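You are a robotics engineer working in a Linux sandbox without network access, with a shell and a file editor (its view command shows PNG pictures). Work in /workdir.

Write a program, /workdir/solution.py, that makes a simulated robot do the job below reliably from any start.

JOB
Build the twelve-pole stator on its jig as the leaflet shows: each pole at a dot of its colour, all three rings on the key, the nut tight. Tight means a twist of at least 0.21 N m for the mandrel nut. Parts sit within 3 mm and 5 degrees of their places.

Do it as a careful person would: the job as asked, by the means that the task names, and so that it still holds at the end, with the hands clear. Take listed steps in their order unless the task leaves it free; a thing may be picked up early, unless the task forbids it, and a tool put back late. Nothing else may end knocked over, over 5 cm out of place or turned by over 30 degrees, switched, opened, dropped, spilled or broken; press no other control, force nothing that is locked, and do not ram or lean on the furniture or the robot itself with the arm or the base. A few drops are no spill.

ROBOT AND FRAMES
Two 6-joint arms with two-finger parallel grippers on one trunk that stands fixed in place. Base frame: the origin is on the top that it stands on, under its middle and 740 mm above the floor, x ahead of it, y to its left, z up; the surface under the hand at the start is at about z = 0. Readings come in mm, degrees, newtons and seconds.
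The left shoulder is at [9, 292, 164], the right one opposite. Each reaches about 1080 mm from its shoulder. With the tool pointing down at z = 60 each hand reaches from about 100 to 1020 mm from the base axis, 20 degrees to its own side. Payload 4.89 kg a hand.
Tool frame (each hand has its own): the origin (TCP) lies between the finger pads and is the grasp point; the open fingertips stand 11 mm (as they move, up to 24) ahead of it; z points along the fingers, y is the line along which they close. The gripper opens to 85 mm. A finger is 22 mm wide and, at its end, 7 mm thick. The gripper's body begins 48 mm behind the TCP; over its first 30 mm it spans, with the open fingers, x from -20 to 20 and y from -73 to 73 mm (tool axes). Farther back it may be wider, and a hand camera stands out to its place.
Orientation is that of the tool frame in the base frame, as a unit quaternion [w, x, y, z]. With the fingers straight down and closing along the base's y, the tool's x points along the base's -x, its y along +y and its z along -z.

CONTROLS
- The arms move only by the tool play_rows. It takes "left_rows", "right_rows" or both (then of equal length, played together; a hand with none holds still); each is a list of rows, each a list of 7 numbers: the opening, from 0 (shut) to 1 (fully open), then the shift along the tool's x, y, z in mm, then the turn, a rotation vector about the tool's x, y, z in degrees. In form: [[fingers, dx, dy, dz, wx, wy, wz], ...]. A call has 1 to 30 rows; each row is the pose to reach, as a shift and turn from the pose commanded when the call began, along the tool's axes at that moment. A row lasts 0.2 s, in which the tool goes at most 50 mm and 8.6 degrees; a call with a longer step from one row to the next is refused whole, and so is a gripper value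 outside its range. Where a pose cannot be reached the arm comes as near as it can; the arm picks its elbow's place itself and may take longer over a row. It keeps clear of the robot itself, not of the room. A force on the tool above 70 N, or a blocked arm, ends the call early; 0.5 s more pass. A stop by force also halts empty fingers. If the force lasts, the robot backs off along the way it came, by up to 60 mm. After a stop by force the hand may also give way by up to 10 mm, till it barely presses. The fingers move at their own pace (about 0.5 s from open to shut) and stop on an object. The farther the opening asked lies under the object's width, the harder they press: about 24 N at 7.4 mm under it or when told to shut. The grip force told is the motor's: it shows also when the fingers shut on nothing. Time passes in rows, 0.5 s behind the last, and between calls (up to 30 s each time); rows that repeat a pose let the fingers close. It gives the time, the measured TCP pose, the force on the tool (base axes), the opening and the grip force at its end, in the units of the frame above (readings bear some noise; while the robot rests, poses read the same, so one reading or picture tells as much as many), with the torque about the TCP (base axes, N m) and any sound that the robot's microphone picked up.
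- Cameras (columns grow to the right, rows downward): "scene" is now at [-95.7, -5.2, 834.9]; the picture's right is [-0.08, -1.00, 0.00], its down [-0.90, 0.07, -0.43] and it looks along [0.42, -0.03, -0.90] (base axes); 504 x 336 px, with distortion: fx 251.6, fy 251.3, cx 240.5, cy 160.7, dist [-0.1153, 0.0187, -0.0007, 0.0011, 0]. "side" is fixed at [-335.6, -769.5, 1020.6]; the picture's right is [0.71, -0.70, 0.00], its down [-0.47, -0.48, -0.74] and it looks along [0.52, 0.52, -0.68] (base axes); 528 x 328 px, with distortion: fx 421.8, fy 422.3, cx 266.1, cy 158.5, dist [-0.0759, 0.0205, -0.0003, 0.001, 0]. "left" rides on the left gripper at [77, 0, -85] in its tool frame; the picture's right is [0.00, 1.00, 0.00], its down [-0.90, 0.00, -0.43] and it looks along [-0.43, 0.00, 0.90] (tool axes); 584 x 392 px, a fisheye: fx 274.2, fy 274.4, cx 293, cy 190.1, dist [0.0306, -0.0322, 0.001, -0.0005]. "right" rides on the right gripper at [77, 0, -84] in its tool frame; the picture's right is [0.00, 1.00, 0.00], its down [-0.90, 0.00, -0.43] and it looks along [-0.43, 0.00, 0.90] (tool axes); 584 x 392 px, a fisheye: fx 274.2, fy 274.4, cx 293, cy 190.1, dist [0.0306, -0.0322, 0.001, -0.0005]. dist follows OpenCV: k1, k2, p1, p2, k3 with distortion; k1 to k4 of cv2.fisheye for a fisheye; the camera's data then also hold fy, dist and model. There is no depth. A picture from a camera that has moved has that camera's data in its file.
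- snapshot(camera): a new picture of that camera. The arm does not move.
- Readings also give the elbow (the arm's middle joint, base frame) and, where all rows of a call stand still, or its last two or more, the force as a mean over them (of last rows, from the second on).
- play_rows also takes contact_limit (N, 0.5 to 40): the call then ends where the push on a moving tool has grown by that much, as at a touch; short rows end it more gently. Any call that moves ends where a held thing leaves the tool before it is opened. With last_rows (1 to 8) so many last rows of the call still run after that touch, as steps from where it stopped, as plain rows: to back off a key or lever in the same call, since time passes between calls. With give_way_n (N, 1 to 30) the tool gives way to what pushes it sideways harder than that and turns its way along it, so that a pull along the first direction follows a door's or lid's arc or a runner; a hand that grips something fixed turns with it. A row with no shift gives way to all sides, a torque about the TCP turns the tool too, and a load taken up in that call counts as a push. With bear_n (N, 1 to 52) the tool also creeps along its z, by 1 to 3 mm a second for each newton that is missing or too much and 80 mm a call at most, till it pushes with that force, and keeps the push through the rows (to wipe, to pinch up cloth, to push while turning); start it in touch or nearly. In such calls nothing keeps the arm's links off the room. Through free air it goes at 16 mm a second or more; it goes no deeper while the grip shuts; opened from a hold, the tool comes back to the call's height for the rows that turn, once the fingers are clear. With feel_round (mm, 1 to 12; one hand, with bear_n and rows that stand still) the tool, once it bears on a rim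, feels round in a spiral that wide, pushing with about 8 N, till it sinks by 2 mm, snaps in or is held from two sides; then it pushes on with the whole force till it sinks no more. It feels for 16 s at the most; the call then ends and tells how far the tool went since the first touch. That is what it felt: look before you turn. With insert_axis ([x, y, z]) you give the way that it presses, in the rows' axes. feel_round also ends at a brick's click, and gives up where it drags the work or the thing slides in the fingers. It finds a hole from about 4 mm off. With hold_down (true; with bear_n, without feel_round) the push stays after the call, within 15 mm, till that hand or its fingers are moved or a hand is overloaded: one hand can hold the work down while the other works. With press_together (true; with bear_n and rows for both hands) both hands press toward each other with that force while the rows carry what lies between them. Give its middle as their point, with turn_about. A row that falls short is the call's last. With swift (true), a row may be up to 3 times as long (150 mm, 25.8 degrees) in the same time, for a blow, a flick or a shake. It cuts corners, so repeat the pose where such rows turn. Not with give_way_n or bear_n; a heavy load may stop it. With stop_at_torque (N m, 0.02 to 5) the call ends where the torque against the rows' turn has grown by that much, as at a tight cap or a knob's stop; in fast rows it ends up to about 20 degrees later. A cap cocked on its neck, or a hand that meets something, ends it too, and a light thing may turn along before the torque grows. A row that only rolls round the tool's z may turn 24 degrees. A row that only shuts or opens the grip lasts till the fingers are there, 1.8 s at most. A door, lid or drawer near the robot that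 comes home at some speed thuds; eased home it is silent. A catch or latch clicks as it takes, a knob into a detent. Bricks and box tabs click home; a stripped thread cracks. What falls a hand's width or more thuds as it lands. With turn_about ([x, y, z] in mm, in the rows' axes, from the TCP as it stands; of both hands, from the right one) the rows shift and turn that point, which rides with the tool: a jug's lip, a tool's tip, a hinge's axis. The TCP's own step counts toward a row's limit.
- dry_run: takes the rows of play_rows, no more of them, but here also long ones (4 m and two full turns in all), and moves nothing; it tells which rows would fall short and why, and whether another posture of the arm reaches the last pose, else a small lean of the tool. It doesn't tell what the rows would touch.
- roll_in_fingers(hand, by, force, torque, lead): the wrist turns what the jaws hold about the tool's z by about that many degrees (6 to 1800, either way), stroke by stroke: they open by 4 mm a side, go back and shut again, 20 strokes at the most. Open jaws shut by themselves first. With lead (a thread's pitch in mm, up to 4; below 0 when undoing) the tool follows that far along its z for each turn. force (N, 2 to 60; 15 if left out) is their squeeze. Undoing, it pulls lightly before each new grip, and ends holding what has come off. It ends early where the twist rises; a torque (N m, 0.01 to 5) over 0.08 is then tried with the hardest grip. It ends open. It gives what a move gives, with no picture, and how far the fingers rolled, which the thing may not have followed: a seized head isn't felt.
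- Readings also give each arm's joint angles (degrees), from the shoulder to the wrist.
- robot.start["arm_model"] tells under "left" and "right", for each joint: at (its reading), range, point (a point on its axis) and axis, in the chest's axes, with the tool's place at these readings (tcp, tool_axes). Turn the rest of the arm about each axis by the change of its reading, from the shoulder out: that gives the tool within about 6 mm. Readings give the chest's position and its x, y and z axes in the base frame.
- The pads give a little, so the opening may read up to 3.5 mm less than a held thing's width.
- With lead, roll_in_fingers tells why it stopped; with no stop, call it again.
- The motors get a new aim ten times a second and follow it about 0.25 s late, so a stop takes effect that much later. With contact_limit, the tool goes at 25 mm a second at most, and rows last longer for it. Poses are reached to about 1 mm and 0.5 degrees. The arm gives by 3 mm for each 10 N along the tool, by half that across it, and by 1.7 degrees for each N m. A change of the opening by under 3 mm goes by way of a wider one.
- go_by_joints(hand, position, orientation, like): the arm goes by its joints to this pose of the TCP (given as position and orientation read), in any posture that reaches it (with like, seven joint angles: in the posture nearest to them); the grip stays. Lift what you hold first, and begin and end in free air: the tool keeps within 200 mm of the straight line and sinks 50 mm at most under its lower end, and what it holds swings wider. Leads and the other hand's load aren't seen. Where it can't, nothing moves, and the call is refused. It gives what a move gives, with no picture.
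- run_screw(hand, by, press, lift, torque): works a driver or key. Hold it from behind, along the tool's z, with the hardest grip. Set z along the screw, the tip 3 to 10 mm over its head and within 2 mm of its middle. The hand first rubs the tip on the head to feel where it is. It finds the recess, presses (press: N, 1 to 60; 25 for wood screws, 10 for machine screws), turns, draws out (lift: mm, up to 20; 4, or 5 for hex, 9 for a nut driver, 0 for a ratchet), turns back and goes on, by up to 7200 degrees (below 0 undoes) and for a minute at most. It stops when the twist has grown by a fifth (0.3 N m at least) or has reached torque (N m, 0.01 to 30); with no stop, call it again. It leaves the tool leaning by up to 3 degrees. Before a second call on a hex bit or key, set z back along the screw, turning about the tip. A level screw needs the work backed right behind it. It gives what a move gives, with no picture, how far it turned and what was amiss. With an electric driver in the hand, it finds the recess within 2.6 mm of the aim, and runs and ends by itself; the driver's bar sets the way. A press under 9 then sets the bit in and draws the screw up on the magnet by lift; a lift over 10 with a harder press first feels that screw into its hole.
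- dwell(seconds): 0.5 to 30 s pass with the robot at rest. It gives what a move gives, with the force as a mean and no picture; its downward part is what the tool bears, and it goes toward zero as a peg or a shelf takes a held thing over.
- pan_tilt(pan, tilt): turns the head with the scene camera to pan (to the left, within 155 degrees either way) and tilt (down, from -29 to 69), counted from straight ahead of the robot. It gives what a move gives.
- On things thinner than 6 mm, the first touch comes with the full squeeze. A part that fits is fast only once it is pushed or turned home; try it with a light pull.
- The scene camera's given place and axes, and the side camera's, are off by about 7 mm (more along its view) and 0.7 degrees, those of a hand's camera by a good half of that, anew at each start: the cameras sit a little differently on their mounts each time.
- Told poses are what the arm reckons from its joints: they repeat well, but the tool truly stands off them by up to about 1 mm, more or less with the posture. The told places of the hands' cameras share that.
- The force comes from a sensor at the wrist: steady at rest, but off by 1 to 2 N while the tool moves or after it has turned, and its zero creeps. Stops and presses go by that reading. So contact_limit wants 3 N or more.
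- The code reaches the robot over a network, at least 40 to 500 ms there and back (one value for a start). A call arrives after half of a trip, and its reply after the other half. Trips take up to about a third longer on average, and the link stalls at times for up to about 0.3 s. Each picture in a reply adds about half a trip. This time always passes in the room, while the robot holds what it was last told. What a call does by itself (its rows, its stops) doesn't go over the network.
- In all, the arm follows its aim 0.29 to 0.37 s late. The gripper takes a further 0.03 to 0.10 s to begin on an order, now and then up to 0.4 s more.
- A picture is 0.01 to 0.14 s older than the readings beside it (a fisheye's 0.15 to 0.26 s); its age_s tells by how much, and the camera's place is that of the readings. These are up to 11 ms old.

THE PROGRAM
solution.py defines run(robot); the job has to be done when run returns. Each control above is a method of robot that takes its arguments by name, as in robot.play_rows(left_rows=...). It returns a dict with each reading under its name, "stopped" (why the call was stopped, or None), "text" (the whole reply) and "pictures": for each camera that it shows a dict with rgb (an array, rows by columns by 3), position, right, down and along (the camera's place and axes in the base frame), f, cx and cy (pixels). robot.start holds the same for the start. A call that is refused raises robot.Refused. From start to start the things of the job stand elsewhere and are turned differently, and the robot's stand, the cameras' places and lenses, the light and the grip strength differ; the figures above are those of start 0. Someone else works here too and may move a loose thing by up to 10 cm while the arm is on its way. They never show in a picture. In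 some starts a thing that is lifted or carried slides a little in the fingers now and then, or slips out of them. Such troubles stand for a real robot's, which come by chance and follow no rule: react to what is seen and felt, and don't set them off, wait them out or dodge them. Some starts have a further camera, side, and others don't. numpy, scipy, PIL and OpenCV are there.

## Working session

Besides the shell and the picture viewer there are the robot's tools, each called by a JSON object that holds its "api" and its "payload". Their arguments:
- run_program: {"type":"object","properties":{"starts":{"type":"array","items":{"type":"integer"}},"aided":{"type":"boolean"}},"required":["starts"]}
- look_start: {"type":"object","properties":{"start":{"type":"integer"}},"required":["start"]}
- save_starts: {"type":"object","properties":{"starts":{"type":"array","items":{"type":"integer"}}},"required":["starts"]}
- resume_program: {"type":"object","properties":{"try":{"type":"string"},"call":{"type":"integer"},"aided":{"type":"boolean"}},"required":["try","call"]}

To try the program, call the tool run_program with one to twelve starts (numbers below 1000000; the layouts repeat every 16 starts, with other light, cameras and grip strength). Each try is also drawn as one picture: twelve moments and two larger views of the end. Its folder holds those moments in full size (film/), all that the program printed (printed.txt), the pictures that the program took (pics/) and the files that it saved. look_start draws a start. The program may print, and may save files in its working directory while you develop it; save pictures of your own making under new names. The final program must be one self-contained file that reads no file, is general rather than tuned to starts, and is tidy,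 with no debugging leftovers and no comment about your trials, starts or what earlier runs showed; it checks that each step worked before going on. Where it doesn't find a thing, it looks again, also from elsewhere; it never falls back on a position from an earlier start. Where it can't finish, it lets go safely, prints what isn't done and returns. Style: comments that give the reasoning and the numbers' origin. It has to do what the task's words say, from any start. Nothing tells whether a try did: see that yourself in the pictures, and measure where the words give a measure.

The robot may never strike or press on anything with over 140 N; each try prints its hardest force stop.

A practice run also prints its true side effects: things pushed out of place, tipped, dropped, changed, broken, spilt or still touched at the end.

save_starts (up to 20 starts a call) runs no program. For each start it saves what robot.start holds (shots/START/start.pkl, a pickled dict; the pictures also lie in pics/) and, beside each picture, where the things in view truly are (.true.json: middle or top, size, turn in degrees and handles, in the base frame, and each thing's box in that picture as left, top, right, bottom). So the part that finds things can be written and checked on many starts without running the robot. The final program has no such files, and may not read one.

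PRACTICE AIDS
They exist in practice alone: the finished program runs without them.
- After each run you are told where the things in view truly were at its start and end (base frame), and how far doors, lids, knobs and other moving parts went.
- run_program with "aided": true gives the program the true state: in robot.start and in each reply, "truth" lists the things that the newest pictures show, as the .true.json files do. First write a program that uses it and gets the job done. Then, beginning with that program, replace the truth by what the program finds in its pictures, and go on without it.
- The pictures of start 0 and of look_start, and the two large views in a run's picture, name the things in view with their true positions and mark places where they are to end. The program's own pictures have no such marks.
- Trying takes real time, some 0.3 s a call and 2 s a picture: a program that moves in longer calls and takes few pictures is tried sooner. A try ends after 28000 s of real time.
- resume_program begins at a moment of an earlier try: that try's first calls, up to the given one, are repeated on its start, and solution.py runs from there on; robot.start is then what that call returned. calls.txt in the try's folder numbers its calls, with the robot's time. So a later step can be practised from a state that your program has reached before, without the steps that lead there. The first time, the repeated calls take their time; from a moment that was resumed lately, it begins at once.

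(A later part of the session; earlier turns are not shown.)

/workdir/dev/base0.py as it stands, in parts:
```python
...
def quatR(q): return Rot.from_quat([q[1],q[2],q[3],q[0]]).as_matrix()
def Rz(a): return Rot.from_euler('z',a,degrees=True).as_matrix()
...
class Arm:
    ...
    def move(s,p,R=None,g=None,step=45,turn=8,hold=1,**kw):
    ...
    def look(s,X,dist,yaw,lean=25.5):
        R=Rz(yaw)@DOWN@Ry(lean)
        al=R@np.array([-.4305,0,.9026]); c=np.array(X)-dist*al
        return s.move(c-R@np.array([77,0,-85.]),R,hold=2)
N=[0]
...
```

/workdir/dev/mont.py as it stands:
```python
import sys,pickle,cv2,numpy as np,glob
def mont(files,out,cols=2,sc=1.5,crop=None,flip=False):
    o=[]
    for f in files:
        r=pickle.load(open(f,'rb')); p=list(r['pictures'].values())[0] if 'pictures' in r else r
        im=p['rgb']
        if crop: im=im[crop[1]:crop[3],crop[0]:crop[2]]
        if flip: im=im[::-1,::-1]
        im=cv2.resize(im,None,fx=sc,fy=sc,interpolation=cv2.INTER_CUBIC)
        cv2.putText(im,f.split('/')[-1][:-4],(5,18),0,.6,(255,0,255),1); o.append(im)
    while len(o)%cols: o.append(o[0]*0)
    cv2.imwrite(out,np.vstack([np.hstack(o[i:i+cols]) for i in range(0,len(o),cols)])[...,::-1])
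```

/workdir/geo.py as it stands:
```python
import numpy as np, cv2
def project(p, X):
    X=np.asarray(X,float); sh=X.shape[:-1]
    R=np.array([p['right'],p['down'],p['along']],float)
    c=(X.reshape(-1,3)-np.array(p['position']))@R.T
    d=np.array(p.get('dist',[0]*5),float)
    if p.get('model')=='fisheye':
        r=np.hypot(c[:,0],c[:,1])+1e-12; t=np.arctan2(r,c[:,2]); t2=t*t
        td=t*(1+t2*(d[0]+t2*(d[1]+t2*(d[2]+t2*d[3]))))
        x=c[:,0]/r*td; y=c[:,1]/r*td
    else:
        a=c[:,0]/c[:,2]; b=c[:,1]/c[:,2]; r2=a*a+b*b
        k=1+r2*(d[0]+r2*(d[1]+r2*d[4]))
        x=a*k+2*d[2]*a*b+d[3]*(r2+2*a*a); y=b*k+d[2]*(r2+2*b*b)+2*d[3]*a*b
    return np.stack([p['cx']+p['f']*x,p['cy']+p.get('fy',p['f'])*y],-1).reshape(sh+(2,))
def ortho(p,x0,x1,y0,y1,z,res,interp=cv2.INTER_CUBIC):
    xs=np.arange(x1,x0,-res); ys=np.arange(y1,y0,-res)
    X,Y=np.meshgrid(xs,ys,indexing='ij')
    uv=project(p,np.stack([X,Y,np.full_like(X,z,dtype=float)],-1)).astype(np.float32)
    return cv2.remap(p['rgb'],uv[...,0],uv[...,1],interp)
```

View /workdir/pics/a.png

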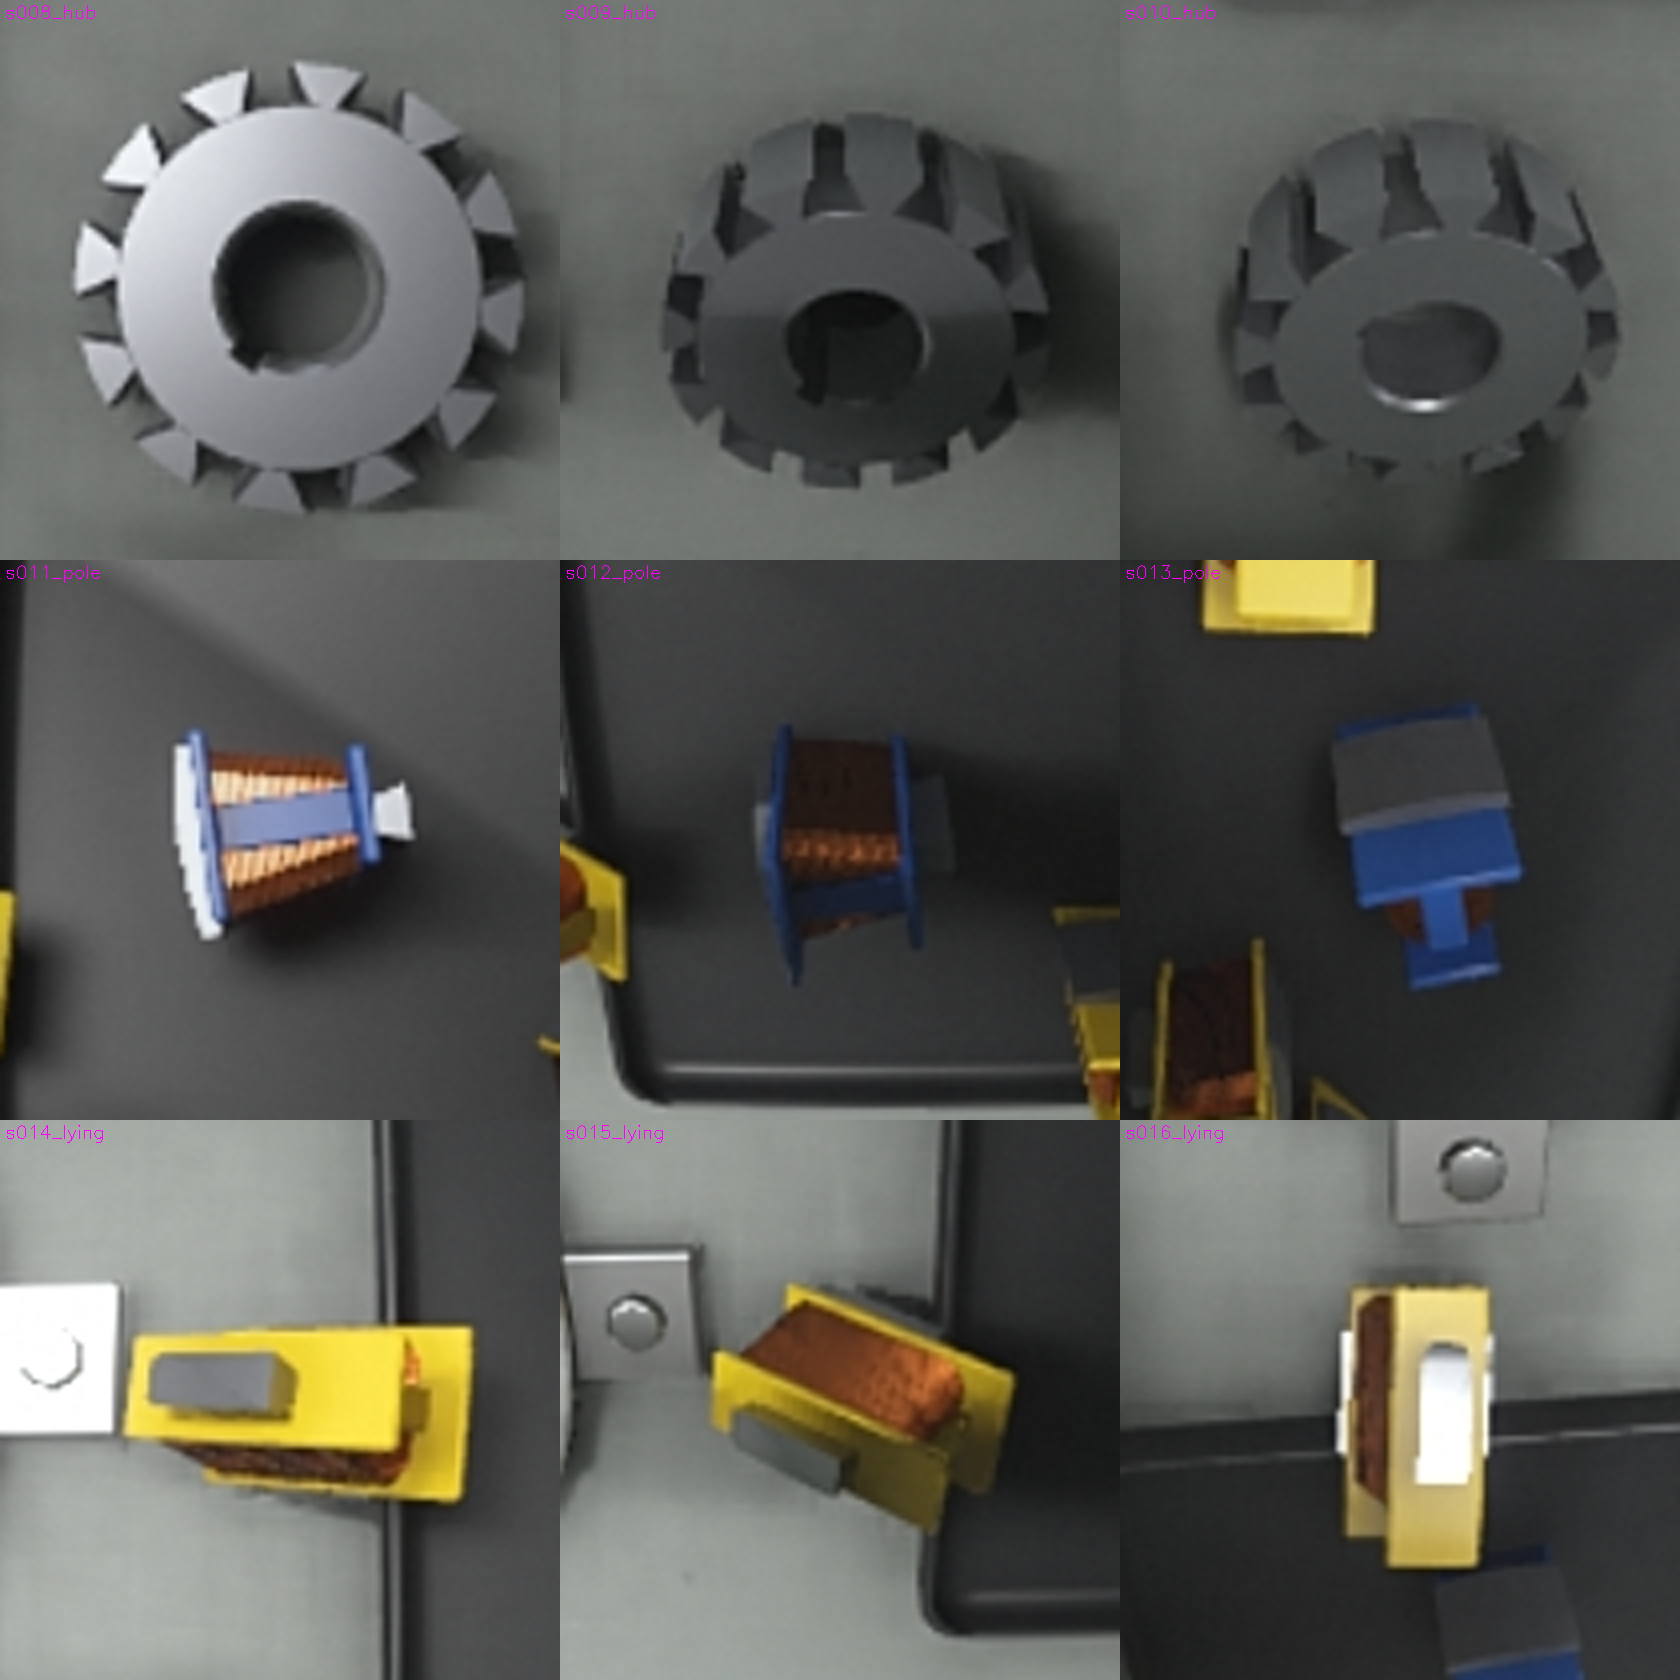

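View /workdir/pics/b.png

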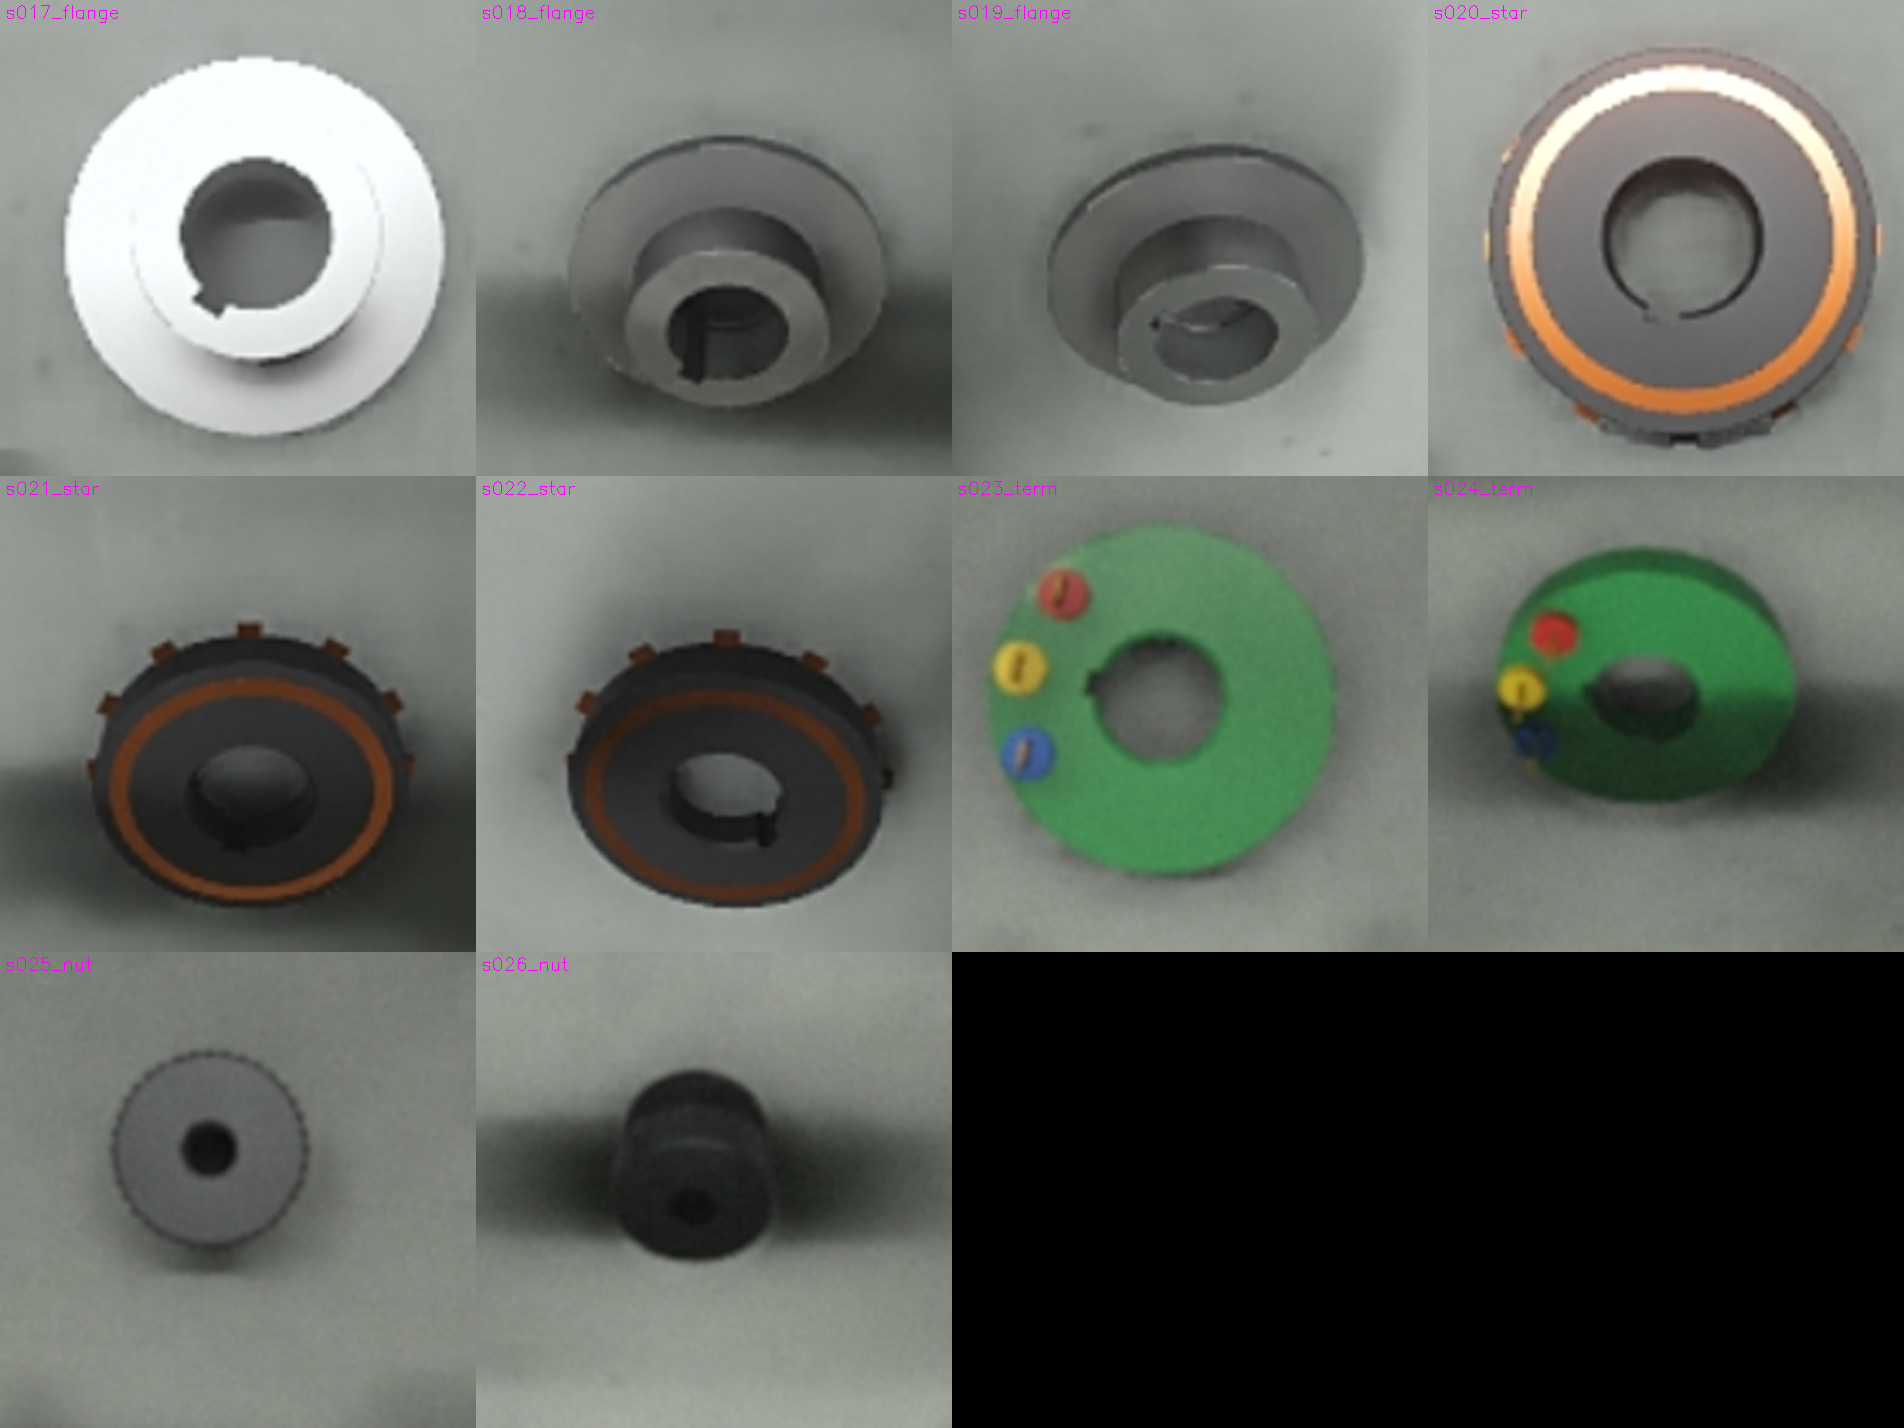

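```bash
cd /workdir; cat dev/base0.py > solution.py; cat >> solution.py <<'E'
def snap2(robot,A,r,tag):
    q=robot.snapshot(camera=A); q['reading']={k:v for k,v in r.items() if k not in('pictures','truth')}
    pickle.dump(q,open(f's{N[0]:03d}_{tag}.pkl','wb')); N[0]+=1
def run(robot):
    L=Arm(robot,'left'); Rr=Arm(robot,'right')
    for pan,tilt in ((60,45),(120,45),(-70,45),(-130,45)):
        r=robot.pan_tilt(pan=pan,tilt=tilt); print(list(r['pictures'])); snap2(robot,'scene',r,'room')
    robot.pan_tilt(pan=0,tilt=65)
    J=[272,-30,10]
    for A,park,ys in ((L,[450,330,330],(0,50,100,50,-50,-100,-150,-190,-100)),(Rr,[450,-400,330],(0,-50,-100,-50,50,100,150,190,100))):
        A.move([350,-30,280])
        seen=set()
        for y in ys:
            if y in seen: A.look(J,240,y,0); continue
            seen.add(y)
            r=A.look(J,235,y,0); snap2(robot,A.h,r,'cal'+A.h)
            r=A.move(np.array([272,-30,135])+Rz(y)@np.array([15,40 if y%100 else -40,0]),hold=2); snap2(robot,A.h,r,'cal'+A.h)
        r=A.look(J,235,0,0)
        r=A.look(J,220,0,25); snap2(robot,A.h,r,'cal'+A.h)
        r=A.look(J,300,0,-20); snap2(robot,A.h,r,'cal'+A.h)
        r=A.look(J,300,0,0)
        if A is L:
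            r=A.look([272,-30,55],260,-90,0)
            r=A.look([272,-30,55],175,-90,-40); snap2(robot,A.h,r,'mandrel')
            r=A.look([272,-30,55],260,-90,0)
            r=A.look([30,0,80],380,-150,-20); snap2(robot,A.h,r,'mast')
            r=A.look([272,-30,55],300,-90,0)
            r=A.look(J,300,0,0)
        else:
            r=A.look([272,-30,55],300,90,0)
            r=A.look([30,0,80],380,120,-20); snap2(robot,A.h,r,'mast')
            r=A.look([272,-30,55],300,90,0)
            r=A.look(J,300,0,0)
        A.move(park)
E
```

```text
(no output)
```

{"api": "run_program", "payload": {"starts": [0,5], "aided": true}}

```text
start 0: the program ran to its end; ended at 155 s after 98 calls; force stops 0; side effects: none; picture: runs/003_start0/film.png
truly, at the start (base frame, mm): slotted hub middle [316.0, 361.0, 10.0], turned -127.0 degrees; red pole middle [299.0, -254.0, 25.0], turned 178.0 degrees; yellow pole middle [292.0, 255.0, 25.0], turned -150.0 degrees; blue pole middle [266.0, 155.0, 25.0], turned -82.0 degrees; red pole middle [131.0, -134.0, 21.0], turned -60.0 degrees; yellow pole middle [283.0, 92.0, 21.0], turned 84.0 degrees; blue pole middle [256.0, -309.0, 25.0], turned -157.0 degrees; red pole middle [126.0, -55.0, 21.0], turned -47.0 degrees; yellow pole middle [307.0, 205.0, 25.0], turned -180.0 degrees; blue pole middle [299.0, -429.0, 21.0], turned 113.0 degrees; red pole middle [94.0, 266.0, 21.0], turned -90.0 degrees; yellow pole middle [175.0, -268.0, 21.0], turned -118.0 degrees; blue pole middle [312.0, -200.0, 25.0], turned 8.0 degrees; locking flange middle [419.0, -71.0, 9.0], turned -124.0 degrees; star ring middle [428.0, -178.0, 5.0], turned -104.0 degrees; terminal ring middle [492.0, -301.0, 9.0],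 turned 168.0 degrees
truly, at the end (base frame, mm): slotted hub middle [316.0, 361.0, 10.0], turned -127.0 degrees; red pole middle [299.0, -254.0, 25.0], turned 178.0 degrees; yellow pole middle [292.0, 255.0, 25.0], turned -150.0 degrees; blue pole middle [266.0, 155.0, 25.0], turned -82.0 degrees; red pole middle [131.0, -134.0, 21.0], turned -60.0 degrees; yellow pole middle [283.0, 92.0, 21.0], turned 84.0 degrees; blue pole middle [256.0, -309.0, 25.0], turned -157.0 degrees; red pole middle [126.0, -55.0, 21.0], turned -47.0 degrees; yellow pole middle [307.0, 205.0, 25.0], turned -180.0 degrees; blue pole middle [299.0, -429.0, 21.0], turned 113.0 degrees; red pole middle [94.0, 266.0, 21.0], turned -90.0 degrees; yellow pole middle [175.0, -268.0, 21.0], turned -118.0 degrees; blue pole middle [312.0, -200.0, 25.0], turned 8.0 degrees; locking flange middle [419.0, -71.0, 9.0], turned -124.0 degrees; star ring middle [428.0, -178.0, 5.0], turned -104.0 degrees; terminal ring middle [492.0, -301.0, 9.0], turned 168.0 degrees
[]
[]
[]
[]

start 5: the program ran to its end; ended at 154 s after 98 calls; force stops 0; side effects: none; picture: runs/003_start5/film.png
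truly, at the start (base frame, mm): slotted hub middle [449.0, 155.0, 10.0], turned -5.0 degrees; red pole middle [387.0, -217.0, 21.0], turned 61.0 degrees; yellow pole middle [242.0, 366.0, 21.0], turned -130.0 degrees; blue pole middle [154.0, 111.0, 21.0], turned 77.0 degrees; red pole middle [257.0, -243.0, 25.0], turned -130.0 degrees; yellow pole middle [307.0, 143.0, 25.0], turned 180.0 degrees; blue pole middle [367.0, -330.0, 21.0], turned -124.0 degrees; red pole middle [337.0, 63.0, 21.0], turned 20.0 degrees; yellow pole middle [321.0, 190.0, 25.0], turned 103.0 degrees; blue pole middle [276.0, -425.0, 21.0], turned 139.0 degrees; red pole middle [261.0, 247.0, 25.0], turned 13.0 degrees; yellow pole middle [247.0, -305.0, 25.0], turned 146.0 degrees; blue pole middle [307.0, -203.0, 25.0], turned 180.0 degrees; locking flange middle [410.0, 260.0, 9.0], turned -72.0 degrees; star ring middle [370.0, -75.0, 5.0], turned -10.0 degrees; terminal ring middle [456.0, -300.0, 9.0], turned 7.0 degrees
truly, at the end (base frame, mm): slotted hub middle [449.0, 155.0, 10.0], turned -5.0 degrees; red pole middle [387.0, -217.0, 21.0], turned 61.0 degrees; yellow pole middle [242.0, 366.0, 21.0], turned -130.0 degrees; blue pole middle [154.0, 111.0, 21.0], turned 77.0 degrees; red pole middle [257.0, -243.0, 25.0], turned -130.0 degrees; yellow pole middle [307.0, 143.0, 25.0], turned 180.0 degrees; blue pole middle [367.0, -330.0, 21.0], turned -124.0 degrees; red pole middle [337.0, 63.0, 21.0], turned 20.0 degrees; yellow pole middle [321.0, 190.0, 25.0], turned 103.0 degrees; blue pole middle [276.0, -425.0, 21.0], turned 139.0 degrees; red pole middle [261.0, 247.0, 25.0], turned 13.0 degrees; yellow pole middle [247.0, -305.0, 25.0], turned 146.0 degrees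; blue pole middle [307.0, -203.0, 25.0], turned 180.0 degrees; locking flange middle [410.0, 260.0, 9.0], turned -72.0 degrees; star ring middle [370.0, -75.0, 5.0], turned -10.0 degrees; terminal ring middle [456.0, -300.0, 9.0], turned 7.0 degrees
[]
[]
[]
[]
```

```bash
cd /workdir; ls runs; grep -E "^off|STOP|reach|^\[" runs/003*/printed.txt | cut -c1-250; ls -l --time-style=full-iso runs/00[34]*/printed.txt; cd dev;  python3 -c "
from mont import *
mont(sorted(glob.glob('../runs/003*0/s*room.pkl')),'../pics/a.png',2,1.5)
mont(sorted(glob.glob('../runs/003*0/s*_ma*.pkl')),'../pics/b.png',2,1.5,flip=True)
"
```

```text
002_start0
003_start0
003_start5
runs/003_start0/printed.txt:[]
runs/003_start0/printed.txt:[]
runs/003_start0/printed.txt:[]
runs/003_start0/printed.txt:[]
runs/003_start5/printed.txt:[]
runs/003_start5/printed.txt:[]
runs/003_start5/printed.txt:[]
runs/003_start5/printed.txt:[]
-rw-r--r-- 1 agent agent 12 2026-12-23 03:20:10.938575072 +0000 runs/003_start0/printed.txt
-rw-r--r-- 1 agent agent 12 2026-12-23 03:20:11.530575045 +0000 runs/003_start5/printed.txt
```

View /workdir/pics/a.png

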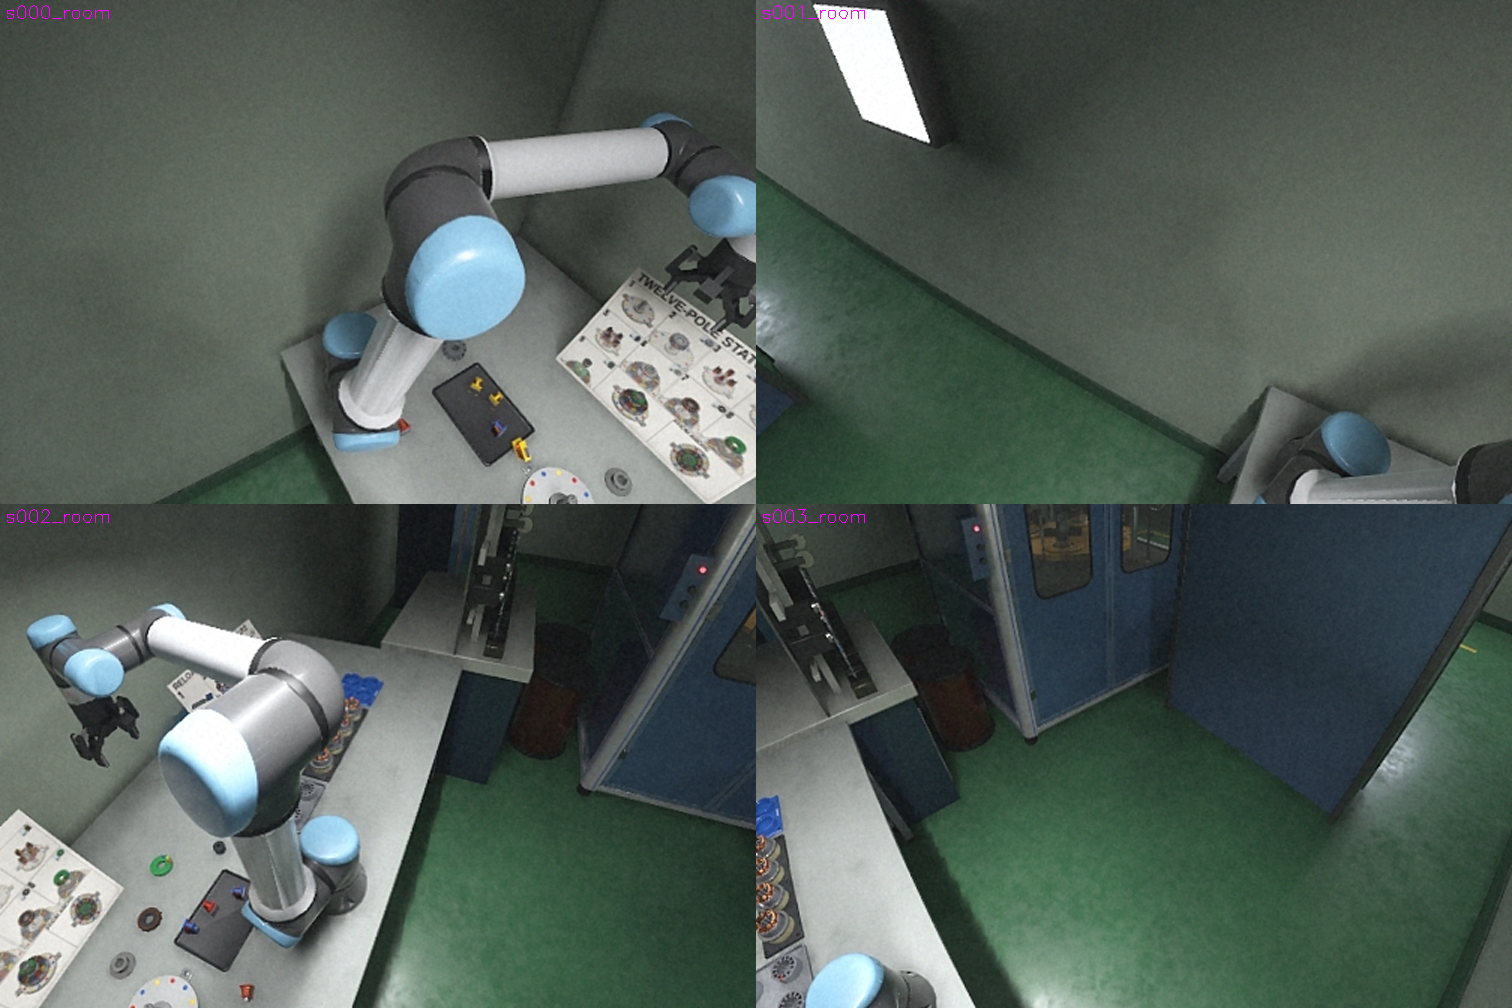

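View /workdir/pics/b.png

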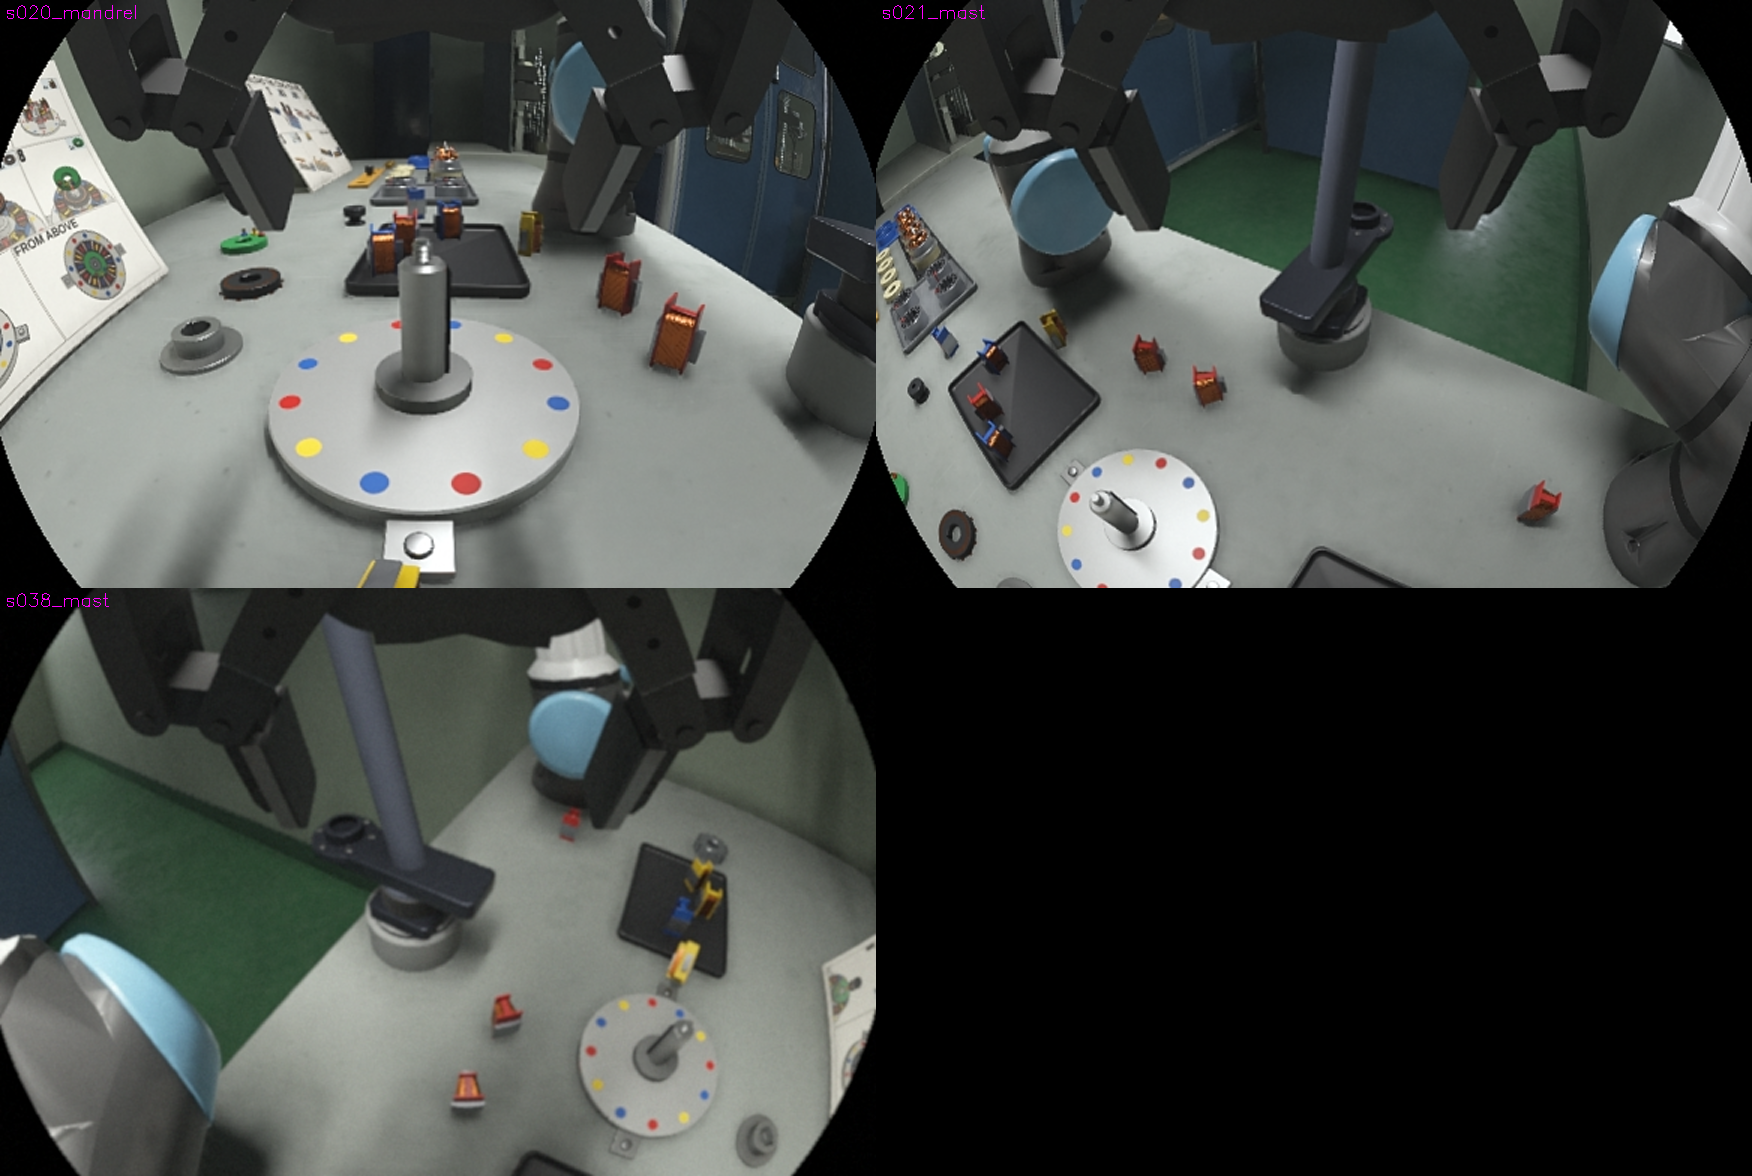

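```bash
cd /workdir/dev; cp ../geo.py .; cat > cal0.py <<'E'
import pickle,glob,sys,numpy as np,cv2
from geo import *
from base0 import quatR,Rot
from scipy.optimize import least_squares
np.set_printoptions(precision=2,suppress=True,linewidth=160)
def dots3(J,rad):
    a=np.radians(J[3]+15+30*np.arange(12))
    return np.stack([J[0]+rad*np.cos(a),J[1]+rad*np.sin(a),np.full(12,J[2])],-1)
def measure(p,P):
    g=np.arange(-11,11.01,.4); X,Y=np.meshgrid(g,g); P=P.copy()
    for it in range(3):
        uv=project(p,P+np.stack([X,Y,0*X],-1)).astype(np.float32)
        if uv.min()<0 or uv[...,0].max()>583 or uv[...,1].max()>391: return None
        im=cv2.remap(p['rgb'].astype(np.float32),uv[...,0],uv[...,1],cv2.INTER_LINEAR)
        s=(im.max(-1)-im.min(-1))/(im.max(-1)+8)
        s=cv2.GaussianBlur(s,(0,0),1)
        hi=np.percentile(s,93); lo=np.percentile(s,40)
        if hi-lo<.15: return None
        w=np.clip((s-lo)/(hi-lo)*3-1,0,1)
        P[0]+=(w*X).sum()/w.sum(); P[1]+=(w*Y).sum()/w.sum()
    C=np.cov(np.stack([X.ravel(),Y.ravel()]),aweights=w.ravel()); e=2*np.sqrt(np.linalg.eigvalsh(C))
    if e[1]/e[0]>1.08: return None
    return project(p,P),e.mean()
def cam(p,Rt,pt,m):
    R=Rt@Rot.from_rotvec(m[3:],degrees=True).as_matrix()@RC
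    q=dict(p); q['position']=pt+Rt@(np.array([77,0,-85.])+m[:3]); q['right'],q['down'],q['along']=R.T; return q
a=np.radians(25.5); RC=np.array([[0,1,0],[-np.cos(a),0,-np.sin(a)],[-np.sin(a),0,np.cos(a)]]).T
if __name__=='__main__':
  for run in sys.argv[1:]:
   for h in ('left','right'):
    V=[]
    for f in sorted(glob.glob(f'../runs/{run}/s*cal{h}.pkl')):
        r=pickle.load(open(f,'rb')); p=r['pictures'][h]
        ob=[(i,measure(p,P)) for i,P in enumerate(dots3([270,-30,8,0],65))]; ob=[(i,m) for i,m in ob if m]
        V.append((p,[i for i,m in ob],np.array([m[0] for i,m in ob]),r['reading']))
        Rt=quatR(r['reading'][h+'_orientation']); pt=np.array(r['reading'][h+'_position'])
        if len(V)<4: print(len(ob),np.mean([m[1] for i,m in ob]).round(2),Rt.T@(p['position']-pt),Rot.from_matrix(Rt.T@np.array([p['right'],p['down'],p['along']]).T@RC.T).as_rotvec(degrees=True))
    def cm(p,m):
        R=np.array([p['right'],p['down'],p['along']]).T; Rt=R@RC.T
        return cam(p,Rt,p['position']-Rt@np.array([77,0,-85.]),m)
    def res(x,V=V): 
        D=dots3(x[:4],x[4]); return np.concatenate([(project(cm(p,x[5:11]),D[i])-uv).ravel() for p,i,uv,_ in V])
    s=least_squares(res,[270,-30,8,0,65]+[0]*6,loss='soft_l1',f_scale=.5)
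    print(run,h,s.x,'rms',s.fun.std())
    for v in V:
        p,i,uv,rd=v
        def r1(y):
            D=dots3(s.x[:4],s.x[4]); c=s.x[:3]; D=Rot.from_rotvec(y[3:],degrees=True).apply(D-c)+c+y[:3]
            return (project(cm(p,s.x[5:11]),D[i])-uv).ravel()
        t=least_squares(r1,np.zeros(6))
        if run.endswith('0'): print('  ',len(i),res(s.x,[v]).std().round(2),t.x,t.fun.std().round(2))
    pickle.dump((s.x,V),open(f'cal_{run}_{h}.pkl','wb'))
E
python3 cal0.py 003_start0 003_start5
```

```text
12 5.29 [ 77.1  -1.  -84.3] [-0.03  0.01  0.04]
12 5.24 [ 77.1  -1.3 -84.3] [-0.04  0.03  0.06]
12 5.3 [ 77.55  -0.09 -84.62] [0.03 0.1  0.11]
003_start0 left [274.61 -30.81   9.93  -0.06  63.99   1.06  -1.67  -0.43   0.17  -0.01   0.16] rms 0.15604241810241404
   12 0.12 [-0.12  0.06 -0.01 -0.06  0.06 -0.02] 0.06
   12 0.17 [ 0.06 -0.24  0.06  0.06  0.15 -0.  ] 0.06
   12 0.14 [ 0.18  0.15 -0.08 -0.    0.01 -0.04] 0.04
   12 0.09 [-0.07  0.08 -0.08  0.04 -0.06 -0.01] 0.05
   12 0.06 [ 0.01 -0.05  0.16 -0.01 -0.04  0.01] 0.05
   12 0.14 [-0.08 -0.11  0.04 -0.11 -0.02  0.03] 0.06
   12 0.11 [-0.1  -0.11 -0.    0.06  0.12 -0.03] 0.05
   12 0.17 [-0.09 -0.19 -0.01 -0.01  0.12 -0.03] 0.05
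   12 0.19 [0.29 0.05 0.12 0.09 0.06 0.02] 0.05
   12 0.11 [-0.06 -0.07  0.15  0.06  0.01  0.  ] 0.06
   12 0.12 [-0.04  0.23  0.11  0.05 -0.02  0.  ] 0.06
   12 0.22 [ 0.21 -0.03 -0.17  0.03  0.09 -0.01] 0.08
   12 0.08 [-0.06 -0.07  0.08 -0.01  0.08  0.04] 0.06
   12 0.11 [ 0.    0.17 -0.16  0.08  0.   -0.01] 0.06
   12 0.12 [-0.01  0.16  0.05  0.15 -0.05  0.02] 0.05
   8 0.06 [-0.05  0.07  0.04  0.01 -0.   -0.02] 0.04
12 5.12 [ 76.5  -0.2 -84.8] [-0.04 -0.01  0.01]
12 5.09 [ 76.5  -0.5 -84.7] [-0.03  0.01  0.01]
12 5.09 [ 76.39   0.24 -84.49] [-0.06 -0.02  0.02]
003_start0 right [275.73 -30.19  10.73   0.09  64.07  -1.02   4.85  -2.64   0.03  -0.15  -0.08] rms 0.1226498193997136
   12 0.09 [-0.03  0.08  0.31  0.03  0.12 -0.  ] 0.08
   12 0.12 [-0.18 -0.06 -0.05  0.03  0.2   0.03] 0.06
   12 0.07 [ 0.05  0.01 -0.06  0.03  0.1  -0.  ] 0.06
   12 0.08 [-0.01 -0.06  0.03  0.08  0.13 -0.03] 0.06
   12 0.05 [0.04 0.   0.18 0.1  0.01 0.  ] 0.04
   12 0.11 [-0.05 -0.13 -0.    0.06 -0.08  0.03] 0.07
   12 0.07 [-0.08 -0.06  0.04  0.05  0.   -0.01] 0.04
   12 0.12 [ 0.14  0.16 -0.33 -0.09  0.01 -0.04] 0.06
   12 0.06 [-0.04  0.04  0.05  0.05 -0.03 -0.02] 0.06
   12 0.1 [ 0.   -0.04  0.37 -0.11  0.04  0.01] 0.06
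   12 0.13 [ 0.09  0.12  0.12  0.03 -0.01  0.02] 0.07
   12 0.12 [ 0.11  0.03 -0.3   0.26  0.09  0.  ] 0.09
   12 0.11 [ 0.04  0.02 -0.09 -0.04  0.05 -0.01] 0.1
   12 0.13 [ 0.02 -0.04 -0.3   0.16  0.24  0.03] 0.08
   12 0.06 [-0.01 -0.02  0.11  0.17  0.02  0.01] 0.05
   6 0.12 [-0.08 -0.19  0.01 -0.22  0.05 -0.12] 0.09
12 5.08 [ 77.4   0.8 -84.3] [ 0.02 -0.04  0.09]
12 5.04 [ 77.4   0.8 -84.5] [ 0.04 -0.02  0.11]
12 5.11 [ 76.87   0.9  -84.21] [ 0.03 -0.06  0.05]
003_start5 left [274.44 -29.5   10.41  -0.    64.1    4.04  -1.93  -3.3    0.09  -0.46  -0.53] rms 0.11430438924948678
12 5.19 [ 77.4   -0.58 -85.  ] [-0.05 -0.02  0.05]
11 5.23 [ 77.3   -0.51 -84.9 ] [ 0.06 -0.03  0.03]
12 5.15 [ 76.87  -0.76 -85.01] [-0.06  0.05  0.03]
003_start5 right [274.74 -29.79  10.3   -0.07  64.12   1.2    0.12  -2.33   0.18   0.49   0.22] rms 0.166832668148343
```

```bash
cd /workdir/dev; cat > cal1.py <<'E'
from cal0 import *
for run in ('003_start0','003_start5'):
  st=pickle.load(open(f'../shots/{run[9:]}/start.pkl','rb'))
  for h in ('left','right'):
    x,V=pickle.load(open(f'cal_{run}_{h}.pkl','rb'))
    M=st['arm_model'][h]
    def fk(q):
        R=np.eye(3); t=np.zeros(3)
        for a,p,d in zip(M['axis'],M['point'],np.array(q)-M['at']):
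            Ri=Rot.from_rotvec(np.array(a)*d,degrees=True).as_matrix(); t=t+R@(p-Ri@p); R=R@Ri
        return R@M['tcp']+t+st['chest position'],R@np.array(M['tool_axes']).T
    for p,i,uv,rd in V:
        Rt=np.array([p['right'],p['down'],p['along']]).T@RC.T; pt=np.array(rd[h+'_position'])
        if run.endswith('0') and h=='left': print(pt,np.array(rd[h+'_joint angles'])[[0,6]],p['position']-pt-Rt@[77,0,-85],fk(rd[h+'_joint angles'])[0]-pt)
    def res(x): 
        D=dots3(x[:4],x[4]); return np.concatenate([(project(cam(p,np.array([p['right'],p['down'],p['along']]).T@RC.T,np.array(rd[h+'_position']),x[5:11]),D[i])-uv).ravel() for p,i,uv,rd in V])
    s=least_squares(res,x,loss='soft_l1',f_scale=.5); print(run,h,s.x,s.fun.std())
E
python3 cal1.py
```

```text
[247.9 -29.2 136.9] [51.3 51.3] [-0.12 -1.01 -0.72] [ 0.32 -0.09  0.09]
[286.8 -69.5 135.1] [50.8 50.7] [-0.14 -1.31 -0.74] [-0.45 -0.09 -0.63]
[256.7 -48.5 136.8] [ 52. 102.] [-0.23 -0.7  -0.51] [-0.16 -0.05  0.1 ]
[250.7   8.  134.4] [48.1 98. ] [-0.4  -0.81 -0.51] [-0.5  -0.03 -0.14]
[275.8 -53.2 136.8] [ 50.6 150.6] [-0.12 -0.82 -0.36] [-0.28  0.43 -0.71]
[308.3  -7.6 135.4] [ 44.2 144.2] [-0.3  -1.05 -0.79] [-0.34 -0.39 -0.6 ]
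[256.1 -11.1 137.4] [49.  -0.8] [-0.44 -1.09 -0.92] [ 0.14 -0.16  0.56]
[312.  -14.7 135.3] [44.4 -5.8] [-0.16 -1.35 -0.78] [ 0.18  0.25 -0.6 ]
[276.   -5.9 136.9] [ 46.8 -53. ] [-0.18 -0.91 -0.41] [-0.37  0.04  0.04]
[230.1 -37.5 135.1] [ 53.6 -46.1] [-0.35 -1.04 -0.69] [ 0.5   0.42 -0.21]
[292.9 -17.1 137.4] [  46.1 -103.9] [-0.57 -0.68 -0.84] [ 0.33  0.46 -0.38]
[278.4 -71.6 135. ] [ 51.6 -98.5] [-0.38 -0.98 -0.85] [-0.61 -0.07 -0.4 ]
[295.8 -33.3 137.1] [  47.2 -142.8] [-0.49 -1.04 -0.68] [ 0.39 -0.05 -0.2 ]
[249.9 -66.3 134.7] [  53.8 -136.2] [-0.42 -0.58 -0.72] [-0.38 -0.05  0.21]
[303.7 -29.2 120.5] [38.6 35.8] [-0.35 -0.97 -0.62] [0.35 0.14 0.61]
[159.5 -29.6 166.8] [70.7 69.6] [-0.04 -0.81 -0.59] [-0.61  0.09 -0.49]
003_start0 left [274.9  -29.87  10.25   0.03  63.97   1.05  -1.92   0.07   0.16  -0.05   0.07] 0.12938945347629016
003_start0 right [275.14 -29.94  10.97  -0.02  64.11  -0.92   4.82  -2.61  -0.    -0.19   0.03] 0.15606883210559536
003_start5 left [274.99 -30.1   10.05  -0.03  63.98   3.6   -1.98  -1.94   0.08  -0.44  -0.51] 0.12316406453092837
003_start5 right [275.09 -29.39   9.99   0.01  64.06   1.01  -0.15  -1.47   0.17   0.48   0.14] 0.1565824589720256
```

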